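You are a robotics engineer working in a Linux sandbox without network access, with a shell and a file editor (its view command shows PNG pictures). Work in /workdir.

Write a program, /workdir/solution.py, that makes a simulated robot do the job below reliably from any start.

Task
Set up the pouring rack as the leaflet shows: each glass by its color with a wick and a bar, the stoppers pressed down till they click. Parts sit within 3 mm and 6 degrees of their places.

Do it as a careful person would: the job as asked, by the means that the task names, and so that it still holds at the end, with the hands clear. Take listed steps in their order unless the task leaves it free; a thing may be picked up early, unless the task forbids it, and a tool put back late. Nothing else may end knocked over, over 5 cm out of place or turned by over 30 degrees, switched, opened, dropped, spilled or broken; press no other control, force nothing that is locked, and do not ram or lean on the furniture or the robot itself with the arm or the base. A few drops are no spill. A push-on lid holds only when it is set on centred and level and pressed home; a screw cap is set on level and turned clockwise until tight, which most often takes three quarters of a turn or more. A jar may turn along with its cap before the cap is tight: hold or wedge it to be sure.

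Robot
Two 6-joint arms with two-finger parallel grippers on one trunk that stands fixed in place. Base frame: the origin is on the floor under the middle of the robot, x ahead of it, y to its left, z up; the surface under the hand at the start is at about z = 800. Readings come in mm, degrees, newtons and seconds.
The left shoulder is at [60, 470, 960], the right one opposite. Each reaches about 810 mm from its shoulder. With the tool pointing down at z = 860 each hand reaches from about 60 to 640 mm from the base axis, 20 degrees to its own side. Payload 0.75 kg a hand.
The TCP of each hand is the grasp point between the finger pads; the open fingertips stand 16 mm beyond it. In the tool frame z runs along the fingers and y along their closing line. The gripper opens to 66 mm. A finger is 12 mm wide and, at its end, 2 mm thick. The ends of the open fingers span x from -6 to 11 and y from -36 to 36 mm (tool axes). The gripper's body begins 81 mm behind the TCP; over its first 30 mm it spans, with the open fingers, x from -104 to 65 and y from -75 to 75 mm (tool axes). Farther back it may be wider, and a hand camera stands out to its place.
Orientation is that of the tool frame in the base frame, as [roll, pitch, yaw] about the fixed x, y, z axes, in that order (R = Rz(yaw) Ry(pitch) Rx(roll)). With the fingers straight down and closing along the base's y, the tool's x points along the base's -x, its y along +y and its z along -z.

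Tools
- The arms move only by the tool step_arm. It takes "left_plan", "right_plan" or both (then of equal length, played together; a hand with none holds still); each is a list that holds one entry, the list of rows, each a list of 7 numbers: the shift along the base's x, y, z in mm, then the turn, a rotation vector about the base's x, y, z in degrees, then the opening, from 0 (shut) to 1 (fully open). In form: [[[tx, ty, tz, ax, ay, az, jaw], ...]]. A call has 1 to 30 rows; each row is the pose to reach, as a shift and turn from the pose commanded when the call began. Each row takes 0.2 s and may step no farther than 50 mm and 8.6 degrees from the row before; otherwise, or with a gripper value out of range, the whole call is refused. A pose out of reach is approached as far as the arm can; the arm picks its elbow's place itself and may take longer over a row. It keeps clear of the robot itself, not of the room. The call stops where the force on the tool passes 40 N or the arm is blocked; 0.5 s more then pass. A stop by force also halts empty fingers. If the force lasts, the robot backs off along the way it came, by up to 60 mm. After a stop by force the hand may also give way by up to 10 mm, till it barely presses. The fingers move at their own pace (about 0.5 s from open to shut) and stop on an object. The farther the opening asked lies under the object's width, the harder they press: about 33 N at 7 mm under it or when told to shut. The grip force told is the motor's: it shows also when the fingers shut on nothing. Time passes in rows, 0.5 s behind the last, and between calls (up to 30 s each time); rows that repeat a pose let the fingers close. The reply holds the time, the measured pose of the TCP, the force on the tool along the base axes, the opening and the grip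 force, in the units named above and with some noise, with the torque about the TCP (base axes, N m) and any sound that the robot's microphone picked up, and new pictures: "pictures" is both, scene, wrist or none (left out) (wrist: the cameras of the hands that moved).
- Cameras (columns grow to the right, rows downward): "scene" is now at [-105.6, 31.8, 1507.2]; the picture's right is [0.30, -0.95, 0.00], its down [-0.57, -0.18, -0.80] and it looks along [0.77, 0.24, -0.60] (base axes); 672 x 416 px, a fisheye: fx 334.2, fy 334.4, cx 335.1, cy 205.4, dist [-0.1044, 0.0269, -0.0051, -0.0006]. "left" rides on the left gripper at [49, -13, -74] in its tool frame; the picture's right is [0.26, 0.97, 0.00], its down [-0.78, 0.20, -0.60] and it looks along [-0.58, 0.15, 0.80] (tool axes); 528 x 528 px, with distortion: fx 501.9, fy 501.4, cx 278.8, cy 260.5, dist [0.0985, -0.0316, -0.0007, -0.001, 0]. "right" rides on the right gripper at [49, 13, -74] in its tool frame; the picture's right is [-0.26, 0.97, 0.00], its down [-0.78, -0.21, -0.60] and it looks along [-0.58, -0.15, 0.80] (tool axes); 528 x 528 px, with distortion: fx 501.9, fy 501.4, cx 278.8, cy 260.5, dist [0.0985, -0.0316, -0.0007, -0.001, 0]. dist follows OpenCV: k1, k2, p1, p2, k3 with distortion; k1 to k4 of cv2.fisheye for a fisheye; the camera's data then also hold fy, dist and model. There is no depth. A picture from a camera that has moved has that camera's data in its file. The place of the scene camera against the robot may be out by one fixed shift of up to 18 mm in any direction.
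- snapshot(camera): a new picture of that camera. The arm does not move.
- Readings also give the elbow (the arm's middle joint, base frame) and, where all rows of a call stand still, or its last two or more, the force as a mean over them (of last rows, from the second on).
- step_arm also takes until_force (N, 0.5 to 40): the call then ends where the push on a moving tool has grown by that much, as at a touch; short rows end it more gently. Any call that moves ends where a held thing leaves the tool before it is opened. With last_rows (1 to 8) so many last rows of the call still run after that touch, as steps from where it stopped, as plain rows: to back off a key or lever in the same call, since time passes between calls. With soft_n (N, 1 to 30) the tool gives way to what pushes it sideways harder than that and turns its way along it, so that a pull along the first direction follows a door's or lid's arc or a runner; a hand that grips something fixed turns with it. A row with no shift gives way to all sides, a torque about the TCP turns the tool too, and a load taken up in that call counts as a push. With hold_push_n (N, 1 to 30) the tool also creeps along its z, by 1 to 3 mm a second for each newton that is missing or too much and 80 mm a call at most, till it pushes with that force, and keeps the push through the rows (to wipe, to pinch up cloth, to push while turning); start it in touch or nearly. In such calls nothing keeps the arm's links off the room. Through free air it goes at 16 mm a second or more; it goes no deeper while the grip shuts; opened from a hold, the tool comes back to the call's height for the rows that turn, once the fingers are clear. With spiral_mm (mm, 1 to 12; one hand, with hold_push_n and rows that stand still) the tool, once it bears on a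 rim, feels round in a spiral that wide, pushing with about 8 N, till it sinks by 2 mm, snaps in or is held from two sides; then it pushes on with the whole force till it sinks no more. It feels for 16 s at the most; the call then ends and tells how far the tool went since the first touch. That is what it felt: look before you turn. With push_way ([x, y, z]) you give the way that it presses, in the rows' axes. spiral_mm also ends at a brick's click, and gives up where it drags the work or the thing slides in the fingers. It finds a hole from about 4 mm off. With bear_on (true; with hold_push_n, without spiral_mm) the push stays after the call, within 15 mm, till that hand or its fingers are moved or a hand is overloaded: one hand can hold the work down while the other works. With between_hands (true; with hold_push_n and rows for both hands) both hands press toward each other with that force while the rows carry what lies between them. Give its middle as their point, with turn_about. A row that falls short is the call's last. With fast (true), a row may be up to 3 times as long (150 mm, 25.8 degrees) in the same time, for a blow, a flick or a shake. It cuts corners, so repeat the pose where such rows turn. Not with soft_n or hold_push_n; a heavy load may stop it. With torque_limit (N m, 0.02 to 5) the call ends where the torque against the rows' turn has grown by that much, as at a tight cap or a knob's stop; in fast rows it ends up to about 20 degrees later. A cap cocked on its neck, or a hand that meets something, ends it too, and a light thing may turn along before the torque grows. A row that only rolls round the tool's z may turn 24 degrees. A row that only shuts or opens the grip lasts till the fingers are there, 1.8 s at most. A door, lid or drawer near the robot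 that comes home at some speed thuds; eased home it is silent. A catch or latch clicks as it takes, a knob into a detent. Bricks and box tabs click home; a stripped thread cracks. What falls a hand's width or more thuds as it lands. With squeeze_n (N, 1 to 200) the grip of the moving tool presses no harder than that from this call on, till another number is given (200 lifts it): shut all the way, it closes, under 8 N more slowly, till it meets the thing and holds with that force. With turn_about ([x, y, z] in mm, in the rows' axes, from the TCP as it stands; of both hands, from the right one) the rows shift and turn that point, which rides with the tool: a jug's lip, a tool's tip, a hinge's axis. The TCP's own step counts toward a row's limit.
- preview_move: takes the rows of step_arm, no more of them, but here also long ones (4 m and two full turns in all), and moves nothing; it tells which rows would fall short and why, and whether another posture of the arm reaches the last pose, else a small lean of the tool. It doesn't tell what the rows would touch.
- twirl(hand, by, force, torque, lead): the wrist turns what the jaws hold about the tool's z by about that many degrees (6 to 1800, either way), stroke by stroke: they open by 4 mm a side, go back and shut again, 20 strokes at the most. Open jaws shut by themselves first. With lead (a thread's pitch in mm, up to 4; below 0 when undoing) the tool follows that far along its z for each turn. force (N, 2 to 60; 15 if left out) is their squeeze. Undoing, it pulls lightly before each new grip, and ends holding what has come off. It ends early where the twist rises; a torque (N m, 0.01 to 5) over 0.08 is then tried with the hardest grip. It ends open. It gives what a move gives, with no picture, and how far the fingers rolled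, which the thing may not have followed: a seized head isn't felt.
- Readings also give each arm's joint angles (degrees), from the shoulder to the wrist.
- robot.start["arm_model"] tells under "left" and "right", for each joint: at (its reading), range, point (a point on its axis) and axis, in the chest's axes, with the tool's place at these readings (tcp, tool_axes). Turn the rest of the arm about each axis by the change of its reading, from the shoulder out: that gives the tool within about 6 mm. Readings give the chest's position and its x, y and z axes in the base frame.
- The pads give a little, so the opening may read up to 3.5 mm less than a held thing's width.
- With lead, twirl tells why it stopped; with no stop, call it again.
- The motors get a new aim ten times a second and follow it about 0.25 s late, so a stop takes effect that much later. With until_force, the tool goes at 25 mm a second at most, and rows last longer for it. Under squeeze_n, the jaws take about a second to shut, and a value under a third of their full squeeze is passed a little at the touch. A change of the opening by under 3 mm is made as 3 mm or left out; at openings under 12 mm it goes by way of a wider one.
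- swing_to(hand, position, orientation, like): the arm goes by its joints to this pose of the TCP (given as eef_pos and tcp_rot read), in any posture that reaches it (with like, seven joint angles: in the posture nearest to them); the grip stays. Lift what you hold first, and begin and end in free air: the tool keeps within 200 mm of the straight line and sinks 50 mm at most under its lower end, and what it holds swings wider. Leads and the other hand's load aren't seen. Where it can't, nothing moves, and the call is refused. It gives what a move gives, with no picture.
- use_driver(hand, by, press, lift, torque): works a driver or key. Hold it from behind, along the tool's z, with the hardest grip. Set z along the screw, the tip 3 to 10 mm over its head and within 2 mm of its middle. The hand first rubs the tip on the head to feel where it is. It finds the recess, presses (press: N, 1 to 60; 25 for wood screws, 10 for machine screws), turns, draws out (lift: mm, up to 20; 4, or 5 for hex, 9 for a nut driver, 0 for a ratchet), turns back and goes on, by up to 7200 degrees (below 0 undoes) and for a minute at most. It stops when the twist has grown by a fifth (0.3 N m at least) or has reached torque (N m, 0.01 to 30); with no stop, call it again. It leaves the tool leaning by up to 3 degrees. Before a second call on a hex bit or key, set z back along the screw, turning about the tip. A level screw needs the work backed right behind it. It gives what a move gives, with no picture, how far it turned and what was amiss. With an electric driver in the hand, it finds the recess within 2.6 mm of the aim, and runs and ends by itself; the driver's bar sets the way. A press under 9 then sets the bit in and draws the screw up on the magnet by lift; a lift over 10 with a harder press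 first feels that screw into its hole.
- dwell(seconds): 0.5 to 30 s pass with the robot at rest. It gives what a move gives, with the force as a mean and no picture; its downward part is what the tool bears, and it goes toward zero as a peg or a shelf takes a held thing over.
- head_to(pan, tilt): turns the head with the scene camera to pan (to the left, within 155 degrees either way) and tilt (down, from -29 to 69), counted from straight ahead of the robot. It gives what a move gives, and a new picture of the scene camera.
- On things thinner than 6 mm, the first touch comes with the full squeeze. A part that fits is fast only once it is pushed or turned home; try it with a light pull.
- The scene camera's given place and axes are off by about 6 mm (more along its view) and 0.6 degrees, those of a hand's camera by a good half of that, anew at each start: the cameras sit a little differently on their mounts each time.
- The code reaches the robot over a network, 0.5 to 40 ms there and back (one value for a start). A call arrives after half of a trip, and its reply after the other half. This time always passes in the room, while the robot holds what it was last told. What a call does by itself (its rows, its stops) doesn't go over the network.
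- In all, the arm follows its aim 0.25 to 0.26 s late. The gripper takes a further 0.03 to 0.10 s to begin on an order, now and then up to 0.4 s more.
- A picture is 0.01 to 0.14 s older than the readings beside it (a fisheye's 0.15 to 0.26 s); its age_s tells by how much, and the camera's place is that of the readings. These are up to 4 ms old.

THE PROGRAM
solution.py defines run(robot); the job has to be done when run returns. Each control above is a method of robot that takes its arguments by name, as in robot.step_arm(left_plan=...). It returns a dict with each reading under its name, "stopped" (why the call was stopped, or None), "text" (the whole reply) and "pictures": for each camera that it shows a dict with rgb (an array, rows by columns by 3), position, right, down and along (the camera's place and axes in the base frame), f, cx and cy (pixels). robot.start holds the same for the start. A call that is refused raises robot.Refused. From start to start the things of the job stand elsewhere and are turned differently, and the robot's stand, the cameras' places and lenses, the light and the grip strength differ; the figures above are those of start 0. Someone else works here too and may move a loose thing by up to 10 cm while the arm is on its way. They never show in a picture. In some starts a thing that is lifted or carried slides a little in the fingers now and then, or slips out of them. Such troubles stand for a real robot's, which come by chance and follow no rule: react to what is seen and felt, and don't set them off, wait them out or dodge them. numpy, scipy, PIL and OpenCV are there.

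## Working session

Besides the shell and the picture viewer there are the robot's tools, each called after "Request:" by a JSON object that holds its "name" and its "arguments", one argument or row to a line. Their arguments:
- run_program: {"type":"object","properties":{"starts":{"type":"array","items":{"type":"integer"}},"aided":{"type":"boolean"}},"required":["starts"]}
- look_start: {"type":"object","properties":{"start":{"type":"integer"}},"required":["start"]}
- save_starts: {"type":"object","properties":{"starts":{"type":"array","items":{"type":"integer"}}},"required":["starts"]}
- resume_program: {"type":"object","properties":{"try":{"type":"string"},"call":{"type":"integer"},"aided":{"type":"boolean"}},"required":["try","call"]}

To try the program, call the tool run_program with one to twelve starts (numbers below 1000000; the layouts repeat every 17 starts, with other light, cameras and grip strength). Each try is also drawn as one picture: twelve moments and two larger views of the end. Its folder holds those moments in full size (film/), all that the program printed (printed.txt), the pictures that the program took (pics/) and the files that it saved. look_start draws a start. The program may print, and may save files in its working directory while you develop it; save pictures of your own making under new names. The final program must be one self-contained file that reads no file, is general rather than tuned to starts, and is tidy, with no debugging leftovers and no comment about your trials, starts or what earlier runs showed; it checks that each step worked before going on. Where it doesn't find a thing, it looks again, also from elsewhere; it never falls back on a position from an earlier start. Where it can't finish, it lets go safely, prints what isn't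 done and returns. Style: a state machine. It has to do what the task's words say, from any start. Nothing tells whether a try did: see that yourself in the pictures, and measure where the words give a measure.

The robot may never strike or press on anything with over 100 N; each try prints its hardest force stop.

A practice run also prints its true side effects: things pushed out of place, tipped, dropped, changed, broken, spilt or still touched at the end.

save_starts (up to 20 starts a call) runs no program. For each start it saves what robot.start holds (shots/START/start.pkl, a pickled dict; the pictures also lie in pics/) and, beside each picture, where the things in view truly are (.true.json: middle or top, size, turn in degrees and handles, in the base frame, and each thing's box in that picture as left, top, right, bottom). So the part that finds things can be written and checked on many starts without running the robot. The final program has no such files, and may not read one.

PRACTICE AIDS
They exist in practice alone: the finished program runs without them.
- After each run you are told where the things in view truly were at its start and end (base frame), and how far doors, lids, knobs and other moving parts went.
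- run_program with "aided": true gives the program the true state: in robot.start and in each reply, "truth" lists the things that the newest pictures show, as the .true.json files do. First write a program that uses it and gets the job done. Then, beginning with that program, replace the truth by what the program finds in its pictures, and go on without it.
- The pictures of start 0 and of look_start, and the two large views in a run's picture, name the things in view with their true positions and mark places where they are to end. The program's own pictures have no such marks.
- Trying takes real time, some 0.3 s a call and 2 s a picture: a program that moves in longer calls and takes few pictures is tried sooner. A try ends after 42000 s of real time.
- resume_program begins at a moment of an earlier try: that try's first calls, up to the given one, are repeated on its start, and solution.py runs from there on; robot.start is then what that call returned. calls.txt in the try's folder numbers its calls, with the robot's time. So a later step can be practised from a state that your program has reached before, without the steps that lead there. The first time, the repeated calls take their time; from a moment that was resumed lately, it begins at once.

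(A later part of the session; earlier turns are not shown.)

```bash
cd /workdir && ls && wc -l src/* && cat src/00_head.py src/10_geometry.py src/20_shapes.py src/25_parts.py
```

```text
build.py
dev.py
dv.py
exp.py
exp_drop.py
exp_from.py
exp_head.py
exp_marker.py
expb.py
explib.py
kin.py
lib.py
mont.py
pics
plot.py
rackfit.py
rec.py
runs
shots
solution.py
src
start0
sub.py
tmp
vis.py
   18 src/00_head.py
   84 src/10_geometry.py
  123 src/20_shapes.py
  145 src/25_parts.py
  208 src/30_vision.py
  322 src/40_arm.py
  143 src/50_bench.py
  173 src/55_find.py
  203 src/60_plan.py
  480 src/70_job.py
 1899 total
"""Sets up the votive pouring rack as its leaflet shows.

A state machine (class Job, at the end) calibrates both arms on pictures of the rack, finds the
parts, and then takes the leaflet's steps in their order: glasses, wicks, bars, stoppers, marker.
Every part is located by fitting its outline to hand-camera pictures: where it lies, in the
fingers, and again where it was put. Lengths are in mm, angles in degrees, poses are 4 x 4.
"""
import itertools
from collections import Counter
from functools import lru_cache

import cv2
import numpy as np
from numpy.linalg import inv, norm
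from scipy.optimize import linear_sum_assignment
from scipy.spatial import ConvexHull
from scipy.spatial.transform import Rotation


# ---------------------------------------------------------------------------------- geometry

X, Y, Z = np.eye(3)


def rot(vector):
    """Rotation matrices of rotation vectors."""
    vector = np.asarray(vector, float)
    matrices = Rotation.from_rotvec(vector.reshape(-1, 3), degrees=True).as_matrix()
    return matrices.reshape(vector.shape[:-1] + (3, 3))


def about(axis, angle):
    return rot(np.multiply.outer(angle, axis))


def rotvec(R):
    return Rotation.from_matrix(R.reshape(-1, 3, 3)).as_rotvec(degrees=True).reshape(R.shape[:-1])


def pose(p=(0, 0, 0), R=np.eye(3)):
    p = np.asarray(p, float)
    T = np.zeros(np.broadcast_shapes(p.shape[:-1], R.shape[:-2]) + (4, 4))
    T[..., :3, :3], T[..., :3, 3], T[..., 3, 3] = R, p, 1
    return T


def upright(p, yaw=0.0):
    return pose(p, about(Z, yaw))


def twist(x):
    """The pose of a shift x[:3] and a turn x[3:]."""
    return pose(x[..., :3], rot(x[..., 3:]))


def untwist(T):
    return np.concatenate([T[..., :3, 3], rotvec(T[..., :3, :3])], -1)


def shifted(T, by):
    return pose(by) @ T


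def apply(T, points):
    """Points (n, 3) in the frames T (..., 4, 4)."""
    return points @ np.swapaxes(T[..., :3, :3], -1, -2) + T[..., None, :3, 3]


def unit(v):
    return v / np.maximum(norm(v, axis=-1, keepdims=True), 1e-9)


def wrap(angle, period=360.0):
    return (angle + period / 2) % period - period / 2


def heading(v):
    return np.degrees(np.arctan2(v[..., 1], v[..., 0]))


def tilt(T):
    return np.degrees(np.arccos(np.clip(T[..., 2, 2], -1, 1)))


def pointing(azimuth, lean):
    """Tool axes with the camera toward `azimuth` and the fingers leaning that way from straight down."""
    return about(Z, azimuth) @ about(Y, -np.asarray(lean, float)) @ np.diag([1.0, -1.0, -1.0])


def line(start, end, step=12.0, swing=5.0):
    """Poses from start (left out) to end."""
    shift, turn = end[:3, 3] - start[:3, 3], rotvec(end[:3, :3] @ start[:3, :3].T)
    count = int(max(norm(shift) / step, norm(turn) / swing)) + 1
    part = np.arange(1, count + 1)[:, None] / count
    return pose(start[:3, 3] + part * shift, rot(part * turn) @ start[:3, :3])


def doubt(spread, frame=np.eye(4)):
    """The covariance of a pose that may be off by `spread` along and about the axes of a frame fixed to it."""
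    R, p = frame[:3, :3], frame[:3, 3]
    carried = np.block([[R, np.radians(np.cross(p, R.T).T)], [0 * R, R]])
    return carried @ np.diag(np.square(spread)) @ carried.T + 1e-5 * np.eye(6)


# ------------------------------------------------------------------------------------ shapes

class Hull:
    """The convex solid round some corners."""

    def __init__(self, corners):
        self.corners = np.array(corners, float)
        self.planes = np.unique(ConvexHull(self.corners).equations.round(6), axis=0)

    def distance(self, points):
        heights = self.planes[:, :3] @ points.reshape(-1, 3).T + self.planes[:, 3:]
        return heights.max(0).reshape(points.shape[:-1])

    def edges(self, spacing):
        touching = abs(self.corners @ self.planes[:, :3].T + self.planes[:, 3]) < 1e-2
        return np.vstack([segment(self.corners[i], self.corners[j], spacing)
                          for i, j in itertools.combinations(range(len(touching)), 2)
                          if (touching[i] & touching[j]).sum() > 1])

    def flanks(self, spacing, eye=None):
        return np.zeros((0, 6))


class Taper:
    """An upright cylinder or cone, from radius r0 at height z0 to r1 at z1."""

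    def __init__(self, z0, r0, z1, r1, at=(0, 0)):
        self.ends = [(np.r_[at, z0], r0), (np.r_[at, z1], r1)]
        self.middle, self.half = np.r_[at, (z0 + z1) / 2], (z1 - z0) / 2
        self.radius, self.slope = (r0 + r1) / 2, (r1 - r0) / (z1 - z0)

    def distance(self, points):
        x, y, z = np.moveaxis(points - self.middle, -1, 0)
        side = (np.hypot(x, y) - self.radius - self.slope * z) / np.hypot(1, self.slope)
        return np.maximum(side, abs(z) - self.half)

    def edges(self, spacing):
        return np.vstack([ring(centre, radius, spacing) for centre, radius in self.ends])

    def flanks(self, spacing, eye=None):
        """Lines up its side: all round, or the two that bound it as seen from `eye`."""
        if eye is None:
            angles = np.linspace(0, 360, max(3, int(6.3 * self.radius / spacing)), endpoint=False)
        else:
            eye = eye - self.middle
            cosine = (self.radius + self.slope * eye[2]) / max(norm(eye[:2]), 1e-6)
            if abs(cosine) > 0.95:
                return np.zeros((0, 6))
            angles = heading(eye) + np.degrees(np.arccos(cosine)) * np.array([-1, 1])
        return np.vstack([segment(*(centre + radius * out for centre, radius in self.ends), spacing)
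                          for out in about(Z, angles)[..., 0]])


def block(xs, ys, zs):
    return Hull(list(itertools.product(xs, ys, zs)))


def segment(a, b, spacing):
    """Rows of a point and the direction of the edge that it lies on."""
    count = max(2, int(norm(b - a) / spacing))
    return np.c_[a + (np.arange(count)[:, None] + 0.5) / count * (b - a), np.tile(unit(b - a), (count, 1))]


def ring(centre, radius, spacing):
    axes = about(Z, np.linspace(0, 360, max(10, int(6.3 * radius / spacing)), endpoint=False))
    return np.c_[centre + radius * axes[..., 0], axes[..., 1]]


class Shape:
    """Solids less holes, with painted marks; its origin is the middle of its underside."""

    def __init__(self, solids, holes=(), marks=(), spacing=2.0):
        self.solids, self.holes, self.spacing = solids, holes, spacing
        edges = np.vstack([piece.edges(spacing) for piece in (*solids, *holes)])
        across = unit(np.cross(edges[:, 3:], [0.36, 0.48, 0.8]))
        turns = rot(np.multiply.outer(np.arange(0, 360, 10), edges[:, 3:]))
        filled = (self.distance(edges[:, :3] + 0.3 * (turns @ across[..., None])[..., 0]) < 0).mean(0)
        self.creases = np.vstack([edges[(filled > 0.1) & (filled < 0.44)], *marks])
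        self.skin = np.vstack([lines(max(spacing, 6))[:, :3] for solid in solids
                               for lines in (solid.edges, solid.flanks)])
        self.centre = (self.skin.min(0) + self.skin.max(0)) / 2
        self.size = norm(self.skin - self.centre, axis=1).max()

    def distance(self, points):
        """At least so far the points are from it; below zero inside."""
        d = np.min([solid.distance(points) for solid in self.solids], 0)
        for hole in self.holes:
            d = np.maximum(d, -hole.distance(points))
        return d

    def hides(self, points, eye, margin):
        """Whether the line from each point to the eye comes nearer to it than `margin`."""
        ways, length = unit(eye - points), norm(eye - points, axis=1)
        along = ((self.centre - points) * ways).sum(1)
        open_ = np.flatnonzero(norm(points + along[:, None] * ways - self.centre, axis=1) < self.size + margin)
        gone, hidden = np.maximum(along - self.size - margin, 0.3), np.zeros(len(points), bool)
        end = np.minimum(along + self.size + margin, length - 25)
        while len(open_ := open_[gone[open_] < end[open_]]):
            d = self.distance(points[open_] + gone[open_, None] * ways[open_]) - margin
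            hidden[open_] = d < 0
            gone[open_] += np.maximum(d, np.minimum(0.3 + 0.2 * gone[open_], 2.0))
            open_ = open_[d >= 0]
        return hidden

    def outline(self, eye):
        """The edges that are seen from `eye`."""
        flanks = np.vstack([solid.flanks(self.spacing, eye) for solid in self.solids])
        edges = np.vstack([self.creases, flanks[abs(self.distance(flanks[:, :3])) < 0.1]])
        endways = abs((unit(eye - edges[:, :3]) * edges[:, 3:]).sum(1)) > 0.985
        return edges[~endways & ~self.hides(edges[:, :3], eye, -0.12)]

    def gap(self, poses, other, enough):
        """How near it comes to another shape from each of these poses in that one's frame, up to `enough`."""
        back = inv(poses)
        near = np.maximum(other.distance(apply(poses, self.centre[None])[:, 0]) - self.size,
                          self.distance(apply(back, other.centre[None])[:, 0]) - other.size) < enough
        gaps = np.full(len(poses), float(enough))
        if near.any():
            gaps[near] = np.minimum(other.distance(apply(poses[near], self.skin)).min(1),
                                    self.distance(apply(back[near], other.skin)).min(1))
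        return np.minimum(gaps, enough)


# ------------------------------------------------------------------------- the set and the hand

TABLE, MAT_THICKNESS, RACK_TOP, RACK_FLOOR = 800.0, 8.0, 28.0, 16.0
GLASS_FLOOR, RIM, WICK_LENGTH, BAR_FEET, BAR_HEIGHT = 7.0, 65.0, 99.0, 5.5, 12.0
MARKER_HEAD = 86 * Z
SEATS = {"teal": (48, -48), "pink": (48, 48), "purple": (-48, -48), "yellow": (-48, 48)}
DOTS = {"teal": (17, -79), "pink": (17, 79), "purple": (-79, -79), "yellow": (-79, 79)}

RACK = Shape([block((-95, 95), (-95, 95), (0, RACK_TOP))],
             [Taper(RACK_FLOOR, 24.8, RACK_TOP, 24.8, at) for at in SEATS.values()]
             + [Taper(RACK_FLOOR, 5.4, RACK_TOP, 5.4)],
             [ring(np.r_[at, RACK_TOP], 8, 2.5) for at in DOTS.values()], spacing=4)
MAT = Shape([block((-102.5, 102.5), (-160, 160), (0, MAT_THICKNESS))], spacing=7)
HOLDER = Shape([block((-15, 15), (-15, 15), (0, 12))], [Taper(1, 6, 12, 6)])
HOLDER_ON_MAT = pose([56, -125, MAT_THICKNESS])
LEAFLET = Shape([Hull([(x + back, y, z) for x, z in ((0, 5), (148.5, 262)) for y in (-210, 210) for back in (0, 1)])],
                spacing=12)

# Room that the hands keep out of: the table, the robot's base plate, all that stands beside and behind
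# the leaflet, a berth round the marker, which tips at a touch, and, while parts are unaccounted for, the
# layer that they may stand in.
TABLETOP = Shape([block((0, 1200), (-1200, 1200), (-40, 0)), block((-300, 195), (-1200, 1200), (-40, 42))], spacing=600)
BACKGROUND = Shape([block((25, 300), (210, 1000), (0, 95)),
                    Hull([(x, y, z) for x, z in ((0, 0), (180, 310), (400, 310), (400, 0)) for y in (-230, 1000)])],
                   spacing=25)
BERTH = Shape([Taper(0, 10, 77, 10), block((-23, 23), (-12, 12), (70, 104))], spacing=6)
UNSEEN = Shape([block((0, 1200), (-1200, 1200), (0, 125))], spacing=600)

FULL_OPENING = 66.0
FINGERTIPS = np.array([2.5, 0, 16.5])
HAND = Shape([block((-22, 22), (-75, 75), (-112, -78)), block((-32, 32), (-42, 42), (-235, -100)),
              block((40, 68), (-26, 26), (-95, -70)),
              Hull([(x, y, z) for x, z in ((-25, -95), (-72, -92), (-104, -105), (-108, -150), (-25, -165))
                    for y in (-24, 24)])], spacing=20)


@lru_cache(maxsize=None)
def fingers(opening):
    """The fingers in the tool frame, at an opening in whole mm."""
    blade = [(x, y, 16.5) for x in (-2.5, 7.6) for y in (0, 2)] + \
            [(x, y, -47) for x in (-15, 24.5) for y in (0, 23)] + [(x, 0, -66) for x in (-18, 13)]
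    root = [(x, y, z) for x, z in ((-15, -45), (19, -37), (26, -41), (29, -47), (26, -56), (21, -81), (-21, -81))
            for y in (7, 30)]
    shape = Shape([Hull(np.add(corners, [0, opening / 2, 0]) * [1, side, 1])
                   for corners in (blade, root) for side in (-1, 1)], spacing=20)
    shape.skin = np.vstack([shape.skin, *(solid.corners for solid in shape.solids)])
    return shape


@lru_cache(maxsize=None)
def knuckles(opening):
    """Room for the fingers' roots, which pass close by the parts in the rack when the hand is low."""
    return Shape([block((-27, 29), side * (opening / 2 + np.array([8, 31])), (-81, -44)) for side in (-1, 1)], spacing=12)


class Grip:
    """A way to hold a part: the fingers lean from its axis and pass `depth` beyond a point of it.

    `fault` is what speaks against it when the part is to be set into the rack.
    """

    def __init__(self, point, depth, lean, width, opening, fault=np.inf, azimuth=0, roll=0):
        self.pose = pose(point, pointing(azimuth, lean) @ about(Z, roll)) @ pose(depth * Z - FINGERTIPS)
        self.width, self.opening, self.fault = width, opening, fault

    def fits(self, reading):
        """Whether the fingers, whose pads give a little, are as far apart as the part is wide."""
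        return max(self.width - 5, 0.6) < reading < self.width + 2.5


class Kind:
    """A kind of part.

    It has turns that leave it alike, ways to rest (upright first), grips, and points that show its
    colour, which `tint` tells from others. It comes into the rack from `start` above its place,
    where it may be off by `leeway`, and engages at `entry`. `mouth` is its hole for a wick.
    """

    def __init__(self, name, count, shape, alike, falls, grips, start, entry, leeway,
                 mouth=None, swatch=(), tint=None):
        self.name, self.count, self.shape, self.grips = name, count, shape, grips
        self.start, self.entry, self.leeway, self.mouth = start, entry, leeway, mouth
        self.round, self.turns = alike < 180, upright(np.zeros(3), np.arange(0, 360, alike))
        self.swatch, self.tint, self.rests = np.reshape(swatch, (-1, 3)), tint, [np.eye(4)]
        for T in (pose(R=rot(fall)) for fall in falls):
            self.rests.append(shifted(T, -np.r_[T[:2, :3] @ shape.centre, apply(T, shape.skin)[:, 2].min()]))

    def yaws(self, rest, step=7.5):
        """The turns that make a difference to it as it rests so."""
        return np.arange(0, 360 if 45 < tilt(rest) < 135 else 1 if self.round else 180, step)


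def sine(angle):
    return np.sin(np.radians(angle))


LEANS = (-48, -30, -15, 0, 12, 24, 35, 42, 52)
FLIPS = (-135, -90, 90, 135)

GLASS = Kind(
    "glass", 4, Shape([Taper(1.7, 24, RIM, 25)], [Taper(GLASS_FLOOR, 21, RIM, 21.9)], spacing=2.5), 15, [(0, 89, 0)],
    [Grip((0, 0, 48), 8.5, lean, 49.5, FULL_OPENING, (lean / 30) ** 2 + 3 * (lean < -40))
     for lean in LEANS + FLIPS],
    start=14, entry=14, leeway=1.3, swatch=ring(50 * Z, 23, 12)[:, :3])
WICK = Kind(
    "wick", 4, Shape([Taper(0, 10, 0.6, 10), Taper(0.6, 1.9, 5.7, 1.9), Taper(5.7, 1.3, 94, 1.3),
                      Taper(94, 1.3, WICK_LENGTH, 0.5)], spacing=1.5), 15, [(0, 95.4, 0)],
    [Grip((0, 0, 88), 8.5, lean, 2.6, 30, (lean / 12) ** 2) for lean in LEANS]
    + [Grip((0, 0, 25), 3, lean, 2.6, 26) for lean in (-90, -52, 45, 90)],
    start=45, entry=4, leeway=1.5, swatch=np.outer(np.arange(12, 90, 3), Z))
BAR = Kind(
    "bar", 4, Shape([block((-34, 34), (-5.5, 5.5), (BAR_FEET, BAR_HEIGHT)), block((-34, -27), (-5.5, 5.5), (0, 6)),
                     block((27, 34), (-5.5, 5.5), (0, 6)), Taper(BAR_FEET, 8, BAR_HEIGHT, 8)],
                    [Taper(BAR_FEET, 2, BAR_HEIGHT, 2)], spacing=1.3), 180, [(0, 90, 0), (180, 0, 0), (90, 0, 0)],
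    [Grip((-29.5, 0, 4.75 + abs(2.25 - 5 * sine(lean))), 0, lean, 11, 26, ((lean - 28) / 20) ** 2)
     for lean in LEANS if lean >= 0]
    + [Grip((-19, 0, 3 + 5 * abs(sine(lean))), 0, lean, 11, 19, azimuth=azimuth)
       for lean in (-30, 0, 35) for azimuth in (0, 180)]
    + [Grip((-28, 0, 6), 0, lean, 11, 22) for lean in (125, 140)]
    + [Grip((-29.5, 0, 6), 0, 90, 12, 22, azimuth=side * 45, roll=roll) for side in (-1, 1) for roll in (-90, 90)],
    start=41, entry=6.5, leeway=2, mouth=BAR_FEET * Z, swatch=[(x, 0, 9) for x in (-24, -17, -10, 10, 17, 24)],
    tint=lambda red, green, blue: (red > 80) & (red > 0.93 * green))
STOPPER = Kind(
    "stopper", 4, Shape([Taper(0, 8, 10.5, 8), Taper(10.5, 8, 15, 5)], [Taper(0, 1.5, 15, 1.5), Taper(0, 3.6, 3, 1.5)],
                        [ring(15 * Z, 1.5, 0.2)], spacing=0.8),
    15, [(0, 90, 0), (180, 0, 0)],
    [Grip((3 * sine(lean), 0, 2.6 + 5 * abs(sine(lean))), 0, lean, 16, 30, ((lean - 24) / 25) ** 2) for lean in LEANS]
    + [Grip((3 * sine(lean), 0, height), 0, lean, 16, 24) for lean in FLIPS for height in (4, 7.6, 10)]
    + [Grip((0, 0, 7.5), 3, 90, 15, 24, roll=roll) for roll in (-90, 90)],
    start=34.5, entry=3, leeway=1.6, mouth=0 * Z,
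    swatch=np.vstack([ring(z * Z, r, 2)[:, :3] for z, r in ((1.5, 6.8), (9, 6.8), (14, 4.4))]),
    tint=lambda red, green, blue: red > 1.6 * green)
MARKER = Kind(
    "marker", 1, Shape([Taper(0, 5, 77, 5), block((-16.8, 16.8), (-5.9, 5.9), (75.7, 98.8))], spacing=1.8),
    180, [(89.3, 0, 0)],
    [Grip(MARKER_HEAD, 12, lean, 11.8, 34, fault)
     for lean, fault in ((-30, 5), (-15, 1), (-8, 0), (0, 0), (8, 1.5), (20, 7), (35, 9), (52, 12))]
    + [Grip(MARKER_HEAD, 12, lean, 33.6, 56, fault, 90)
       for lean, fault in ((-30, 5), (-15, 1), (-8, 0), (0, 0), (12, 0), (19, 0.5), (24, 2), (35, 8))]
    + [Grip((0, 0, 84), depth, lean, 33.6, 48, 8 - depth, 90) for lean in (-52, 42, 52, 90) for depth in (1, -2)],
    start=14, entry=14, leeway=1.1,
    swatch=[(x, 0, 90) for x in (-9, 0, 9)], tint=lambda red, green, blue: (red < 1.5 * blue) & (blue < 133))
KINDS = (GLASS, BAR, STOPPER, MARKER, WICK)
```

```bash
cd /workdir && cat src/30_vision.py src/50_bench.py
```

```text
# ------------------------------------------------------------------------------------ vision

def camera_pose(picture):
    u, _, vt = np.linalg.svd(np.c_[picture["right"], picture["down"], picture["along"]])
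    return pose(picture["position"], u @ vt)


def sample(image, pixels):
    """The image at a list or a grid of pixels."""
    grid = pixels.astype(np.float32)[:, None] if pixels.ndim == 2 else pixels.astype(np.float32)
    values = cv2.remap(image, grid, None, cv2.INTER_LINEAR, borderMode=cv2.BORDER_REPLICATE) if grid.size else []
    return np.reshape(values, pixels.shape[:-1] + image.shape[2:]).astype(np.float32)


class Lens:
    """A camera, and the shapes (with poses in its axes) that ride in front of it."""

    def __init__(self, picture, riders=()):
        self.riders, self.size = riders, np.array(picture["rgb"].shape[1::-1])
        self.focal = np.array([picture["f"], picture["fy"]])
        self.middle = np.array([picture["cx"], picture["cy"]])
        self.dist, self.fisheye = np.array(picture["dist"]), picture["model"] == "fisheye"

    def pixels(self, points):
        """Where points given in its axes appear."""
        x, y, z = np.moveaxis(points, -1, 0)
        x, y, k = x / np.maximum(z, 1), y / np.maximum(z, 1), self.dist
        r2 = x * x + y * y + 1e-12
        if self.fisheye:
            angle = np.arctan(r2 ** 0.5)
            scale = angle * np.polyval([*k[::-1], 1], angle ** 2) / r2 ** 0.5
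            return np.stack([x * scale, y * scale], -1) * self.focal + self.middle
        scale = np.polyval([k[4], k[1], k[0], 1], np.minimum(r2, 1.5))
        bent = [x * scale + 2 * k[2] * x * y + k[3] * (r2 + 2 * x * x),
                y * scale + 2 * k[3] * x * y + k[2] * (r2 + 2 * y * y)]
        return np.stack(bent, -1) * self.focal + self.middle

    def shows(self, cameras, points, things=(), border=4):
        """Which points it shows from each of some poses, unhidden by the riders and the things."""
        local = apply(inv(cameras), points)
        pixels = self.pixels(local)
        shown = ((pixels > border) & (pixels < self.size - 1 - border)).all(-1)
        points, eyes = np.broadcast_arrays(points, cameras[..., None, :3, 3])
        for group, targets, origins, margin in ((self.riders, local, 0 * local, 0.6), (things, points, eyes, -0.2)):
            for shape, T in group:
                shown[shown] = ~shape.hides(apply(inv(T), targets[shown]), apply(inv(T), origins[shown]), margin)
        return shown


class View(Lens):
    """A picture and the true pose of its camera."""

    def __init__(self, picture, camera, riders=()):
        super().__init__(picture, riders)
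        self.pose = camera
        self.image = cv2.GaussianBlur(picture["rgb"].astype(np.uint16) * 256, (0, 0), 0.7)
        self.light = cv2.GaussianBlur(cv2.transform(picture["rgb"], np.full((1, 3), 1 / 3)), (0, 0), 5)
        shade = np.log(self.image[:, ::3] / 256 + 25)
        self.grain = max(float(np.median(norm(shade[2:] - shade[:-2], axis=-1))), 0.015)

    def project(self, points):
        return self.pixels((points - self.pose[:3, 3]) @ self.pose[:3, :3])

    def rgb(self, pixels):
        return sample(self.image, pixels) / 256

    def shade(self, pixels):
        return np.log(self.rgb(pixels) + 25)

    def outline(self, shape, T, things):
        edges = shape.outline(apply(inv(T), self.pose[None, :3, 3])[0])
        return edges[self.shows(self.pose, apply(T, edges[:, :3]), things)]

    def colours(self, points, things):
        """The colours of those points that it shows."""
        return self.rgb(self.project(points[self.shows(self.pose, points, things)]))

    def ridge(self, points, aside, things):
        """Of those points of a line that it shows from the side, which differ in colour from what lies around."""
        across = np.cross(unit(points[-1] - points[0]), unit(points[0] - self.pose[:3, 3]))
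        points = points[self.shows(self.pose, points, things) & (norm(across) > 0.18)]
        across = aside * unit(across)
        left, middle, right = (self.shade(self.project(points + side * across)) for side in (-1, 0, 1))
        contrast = np.minimum(norm(middle - left, axis=1), norm(middle - right, axis=1))
        return contrast > np.maximum(0.15, 1.5 * norm(left - right, axis=1))

    def profiles(self, edges, T, offsets):
        """The contrast across each edge at offsets (px) from it, and how far it moves as T is twisted."""
        pixels = self.project(apply(T, edges[:, :3]))
        along = unit(self.project(apply(T, edges[:, :3] + 0.05 * edges[:, 3:])) - pixels)
        across = np.c_[along[:, 1], -along[:, 0]]
        moved = self.project(apply(T @ twist(0.01 * np.eye(6)), edges[:, :3])) - pixels
        grid = pixels[:, None] + offsets[:, None] * across[:, None]
        steps = [self.rgb(grid + (aside * along + across)[:, None])
                 - self.rgb(grid + (aside * along - across)[:, None]) for aside in (-2, 0, 2)]
        contrast = norm(np.mean(steps, 0), axis=-1) - 0.7 * norm(np.std(steps, 0), axis=-1)
        noise = 3 * self.grain * (sample(self.light, pixels)[:, None] + 25)
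        return np.maximum(contrast, 0) / noise, (moved * across).sum(-1).T / 0.01


class Fit:
    """The pose at which a shape's edges match those in some views.

    `prior` is the covariance of the guess. `matched` is the share of the visible edges that were
    found, `worst` that share in the view where it is least. Neighbouring points of an edge err
    alike, so they count as no more than so many `clues`.
    """

    def __init__(self, shape, guess, prior, views, things=(), clues=np.inf):
        self.shape, self.pose, self.guess, self.views, self.clues = shape, guess, guess, views, clues
        self.covariance, self.firmness, self.found = prior, inv(prior), []
        self.matched = self.worst = 0.0
        for stage in (self.search, self.refine):
            self.edges = [view.outline(shape, self.pose, things) for view in views]
            if sum(map(len, self.edges)) < 10:
                return
            stage()

    def profiles(self, offsets, every=1):
        pairs = [view.profiles(edges[::every], self.pose, offsets)
                 for view, edges in zip(self.views, self.edges) if len(edges)]
        return (np.vstack(column) for column in zip(*pairs))

    def search(self):
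        """Narrows a cloud of trial poses down on the best match."""
        draws = np.random.default_rng(0).normal(size=(3000, 6))
        cloud, offsets = self.covariance * 1.7, np.arange(-50.0, 51)
        for _ in range(6):
            contrast, slopes = self.profiles(offsets, sum(map(len, self.edges)) // 200 + 1)
            trials = draws @ np.linalg.cholesky(cloud).T
            shifts = trials @ slopes.T
            blur = np.clip(shifts.std() / 6, 0.7, 4)
            reward = cv2.GaussianBlur(contrast ** 2 / (1 + contrast ** 2), (0, 1), blur)
            scores = reward[np.arange(len(reward)), np.clip(np.rint(shifts) + 50, 0, 100).astype(int)].mean(1)
            strayed = untwist(inv(self.guess) @ self.pose) + trials
            best = trials[np.argsort(np.log(scores + 1e-6) - 0.008 * (strayed @ self.firmness * strayed).sum(1))[-30:]]
            self.pose = self.pose @ twist(best[-8:].mean(0))
            cloud = np.cov(best.T) + 0.1 * cloud

    def refine(self):
        offsets = np.arange(-5, 5.1, 0.5)
        for window in (2.5, 2.0, 1.5, 1.5):
            contrast, slopes = self.profiles(offsets)
            before, peak, after = contrast[:, :-2], contrast[:, 1:-1], contrast[:, 2:]
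            weighted = np.sqrt(peak) * (peak >= np.maximum(before, after)) * np.exp(-0.5 * (offsets[1:-1] / window) ** 2)
            pick = np.arange(len(peak)), weighted.argmax(1)
            before, peak, after = before[pick], peak[pick], after[pick]
            found = offsets[1:-1][pick[1]] + 0.25 * np.clip((before - after) / (before - 2 * peak + after - 1e-6), -1, 1)
            trust = peak ** 2 / (1 + peak ** 2) * (weighted[pick] > 0)
            strayed, step = untwist(inv(self.guess) @ self.pose), np.zeros(6)
            for _ in range(5):
                misses = found - slopes @ step
                weights = trust * min(1, self.clues / len(trust)) / (1 + (misses / (0.4 * window)) ** 2) ** 2
                self.covariance = inv(slopes.T * weights @ slopes + self.firmness)
                step = self.covariance @ (slopes.T @ (weights * found) - self.firmness @ strayed)
            self.pose = self.pose @ twist(step)
        hits = (abs(misses) < 1.2) & (trust > 0.35)
        by_view = np.split(hits, np.cumsum([len(edges) for edges in self.edges]))
        self.matched, self.worst = hits.mean(), min(some.mean() for some in by_view if len(some) > 4)
        self.found = [edges[some] for edges, some in zip(self.edges, by_view)]

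    def explained(self):
        """How many pixels of the views lie at the edges that were found, each counted once."""
        total = 0
        for view, edges in zip(self.views, self.found):
            ends = edges[:, None, :3] + self.shape.spacing * edges[:, None, 3:] * [[-0.5], [0.5]]
            mask = np.zeros(view.size[::-1], np.uint8)
            total += cv2.polylines(mask, list(np.int32(view.project(apply(self.pose, ends)))), False, 1, 3).sum()
        return total


def scan(view, shape, levels, centre, reach, yaws, rest=np.eye(4), step=2.0, count=1):
    """Scores and poses, best first, at which the shape's outline from above matches the view.

    The search covers a square that reaches so far from `centre`, with the shape resting on each of the levels.
    """
    face = shape.outline(apply(inv(rest), 1e5 * Z[None])[0])
    points, ways = apply(rest, face[:, :3]), face[:, 3:] @ rest[:3, :3].T
    height = points[(norm(points[:, :2], axis=1) + 0.01 * points[:, 2]).argmax(), 2]
    points, ways = (rows[abs(points[:, 2] - height) < 6] for rows in (points, ways))
    rim = int(norm(points[:, :2], axis=1).max() / step) + 2
    cells = int(reach / step)
    offsets = np.arange(-cells - rim, cells + rim + 1) * step
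    ground = np.stack(np.meshgrid(centre[0] + offsets, centre[1] + offsets, 0.0, indexing="ij"), -1)[:, :, 0]
    trials, scores = list(itertools.product(levels, yaws)), []
    for level in levels:
        pixels = view.project(ground + (level + height) * Z)
        flat = view.shade(pixels)
        slope = (cv2.Sobel(flat, cv2.CV_32F, 0, 1) + 1j * cv2.Sobel(flat, cv2.CV_32F, 1, 0)) / 4
        field = (slope ** 2).sum(-1) / ((abs(slope) ** 2).sum(-1) + (4 * view.grain) ** 2)
        field *= ((pixels > 3) & (pixels < view.size - 4)).all(-1)
        field = cv2.GaussianBlur(np.dstack([field.real, field.imag]).astype(np.float32), (0, 0), 0.6)
        for yaw in yaws:
            R = about(Z, yaw)
            i, j = np.rint((points @ R.T)[:, :2] / step + rim).astype(int).T
            doubled = 2 * np.radians(heading(ways @ R.T) + 90)
            stencil = np.zeros((2 * rim + 1, 2 * rim + 1, 2), np.float32)
            np.add.at(stencil, (i, j), np.c_[np.cos(doubled), np.sin(doubled)] / len(points))
            scores.append(cv2.matchTemplate(field, stencil, cv2.TM_CCORR))
    best, which, poses = np.max(scores, 0), np.argmax(scores, 0), []
    for _ in range(count):
        i, j = np.unravel_index(best.argmax(), best.shape)
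        level, yaw = trials[which[i, j]]
        poses.append((best[i, j], upright(ground[i + rim, j + rim] + level * Z, yaw) @ rest))
        cv2.circle(best, (int(j), int(i)), int(0.7 * rim), -1.0, -1)
    return poses


# ------------------------------------------------------------------------------------- the bench

class Part:
    """A part where it was last seen, the seat that it is meant for and the place that it fills, if any."""

    def __init__(self, kind, T):
        self.kind, self.shape, self.pose = kind, kind.shape, T
        self.colour = self.seat = self.place = None
        self.held = False

    @property
    def centre(self):
        return apply(self.pose, self.shape.centre[None])[0]

    def __str__(self):
        return f"{self.seat + ' ' if self.seat else ''}{self.kind.name}"


class Place:
    """Where a part belongs, in the rack's frame, and the place that it rests on."""

    def __init__(self, kind, seat, height, below=None):
        self.kind, self.seat, self.below = kind, seat, below
        self.local = upright([*SEATS.get(seat, (0, 0)), RACK_FLOOR + height], 90)
        self.part = self.move = self.above = None
        if below:
            below.above = self

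    @property
    def pinned(self):
        """Whether it is a bar's, and the stopper above has clicked."""
        return self.kind is BAR and self.above.part

    def fill(self, move):
        self.part, self.move, move.part.place = move.part, move, self

    def vacate(self):
        if self.part:
            self.part.place, self.part = None, None

    def under(self, kind):
        """The place of that kind in its seat, at or below it."""
        return self if self.kind is kind else self.below.under(kind)

    def __str__(self):
        return f"{self.kind.name} of the {self.seat} seat" if self.seat else self.kind.name


def leaflet_steps():
    """The places that each of the leaflet's steps fills."""
    steps, below = [], {}
    for kind, height in ((GLASS, 0), (WICK, GLASS_FLOOR), (BAR, RIM - BAR_FEET),
                         (STOPPER, RIM - BAR_FEET + BAR_HEIGHT)):
        below = {seat: Place(kind, seat, height, below.get(seat)) for seat in SEATS}
        steps.append(list(below.values()))
    return steps + [[Place(MARKER, None, 0)]]


class Bench:
    """What is known to stand on the table."""

    def __init__(self):
        self.rack = self.leaflet = None
        self.mats, self.parts, self.lost, self.empty_grips, self.uneven = [], [], [], [], []
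        self.dots, self.written_off = {}, Counter()

    def missing(self):
        """How many parts of each kind are still to be found."""
        return Counter({kind: kind.count for kind in KINDS}) - Counter(part.kind for part in self.parts) - self.written_off

    def loose(self):
        return [part for part in self.parts if not part.place and not part.held]

    def lose(self, part):
        self.parts.remove(part)
        self.lost.append(part)

    def phantom(self, kind, T):
        """Whether the fingers have twice shut on nothing where such a part seemed to be."""
        return sum(other is kind and norm((where - T)[:3, 3]) < 15 for other, where in self.empty_grips) > 1

    def in_front(self, points):
        """Which points lie over the table, and not beside or behind the leaflet."""
        beyond = BACKGROUND.distance(apply(inv(self.leaflet), points)) < -5
        return ~beyond & (points[:, 0] > np.mean(self.mats, 0)[0, 3] - 135)

    def on_rack(self, part):
        return self.level(apply(part.pose, part.shape.skin)).max() == TABLE + RACK_TOP

    def solids(self, *but):
        """The shapes, with poses, that may hide something."""
        things = [(part.shape, part.pose) for part in self.parts if part not in but and not part.held]
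        if self.rack is not None and RACK not in but:
            things.append((RACK, self.rack))
        return things + [(HOLDER, mat @ HOLDER_ON_MAT) for mat in self.mats[1:]]

    def obstacles(self, *but):
        things = [(UNSEEN if self.missing() else TABLETOP, pose(TABLE * Z)), *self.solids(*but)]
        things += [(BERTH, part.pose) for part in self.loose()
                   if part.kind is MARKER and part not in but and tilt(part.pose) < 10]
        return things + [(MAT, mat) for mat in self.mats] + [(BACKGROUND, self.leaflet)] * (self.leaflet is not None)

    def level(self, points):
        """The height of the table, mat or rack under some points."""
        points = points * [1, 1, 0] + (TABLE + 4) * Z
        slabs = [(RACK, self.rack, RACK_TOP), *((MAT, mat, MAT_THICKNESS) for mat in self.mats)]
        return TABLE + np.max([top * (shape.distance(apply(inv(T), points)) < 0) for shape, T, top in slabs], 0)

    def rested(self, part):
        """The pose to grip a part at: not sunk in what it rests on, and if it lies and is round, with y level."""
        skin, lying = apply(part.pose, part.shape.skin), part.kind.round and 10 < tilt(part.pose) < 170
        sunk = np.clip((self.level(skin) - skin[:, 2]).max() - 0.6, 0, 4) * (not self.on_rack(part))
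        return shifted(part.pose, sunk * Z) @ upright(np.zeros(3), heading(part.pose[2, :2]) * lying)

    def free_spots(self, part):
        """Flat spots on and between the mats, and the room round each."""
        corners = np.vstack([apply(mat, MAT.solids[0].corners) for mat in self.mats])
        spots = np.mgrid[200:650:10, -700:700:10, TABLE + 4:TABLE + 5].reshape(3, -1).T
        spots = spots[Hull(corners + (corners - corners.mean(0)) * [0, 0, 9]).distance(spots) < -22]
        spots[:, 2] = self.level(spots)
        radius = norm(part.shape.skin[:, :2], axis=1).max()
        rim = about(Z, np.arange(0, 360, 30))[..., 0] * (radius + 8)
        spots = spots[(self.level((spots[:, None] + rim).reshape(-1, 3)).reshape(-1, 12) == spots[:, 2:]).all(1)]
        room = np.min([shape.distance(apply(inv(T), spots + 10 * Z)) for shape, T in self.solids(part)], 0) - radius
        free = (room > 14) & (spots[:, 2] < TABLE + RACK_TOP)
        for spot in self.uneven:
            free &= norm(spots - spot, axis=1) > 45
        return spots[free], room[free]


def crowding(tools, bodies, things):
    """How close some shapes on the tool come to the things at each tool pose; infinite where it is too close.

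    Each body is a shape, its pose in the tool frame and the least gap that it needs.
    """
    costs, poses = np.zeros(tools.shape[:-2]).ravel(), tools.reshape(-1, 4, 4)
    for (shape, T, least), (other, where) in itertools.product(bodies, things):
        left = np.flatnonzero(np.isfinite(costs))
        room = (shape.gap(inv(where) @ poses[left] @ T, other, least + 15) - least) / 3.5
        costs[left] += np.where(room < 0, np.inf, 2 * np.exp(-abs(room)) - 2 * np.exp(-15 / 3.5))
    return costs.reshape(tools.shape[:-2])
```

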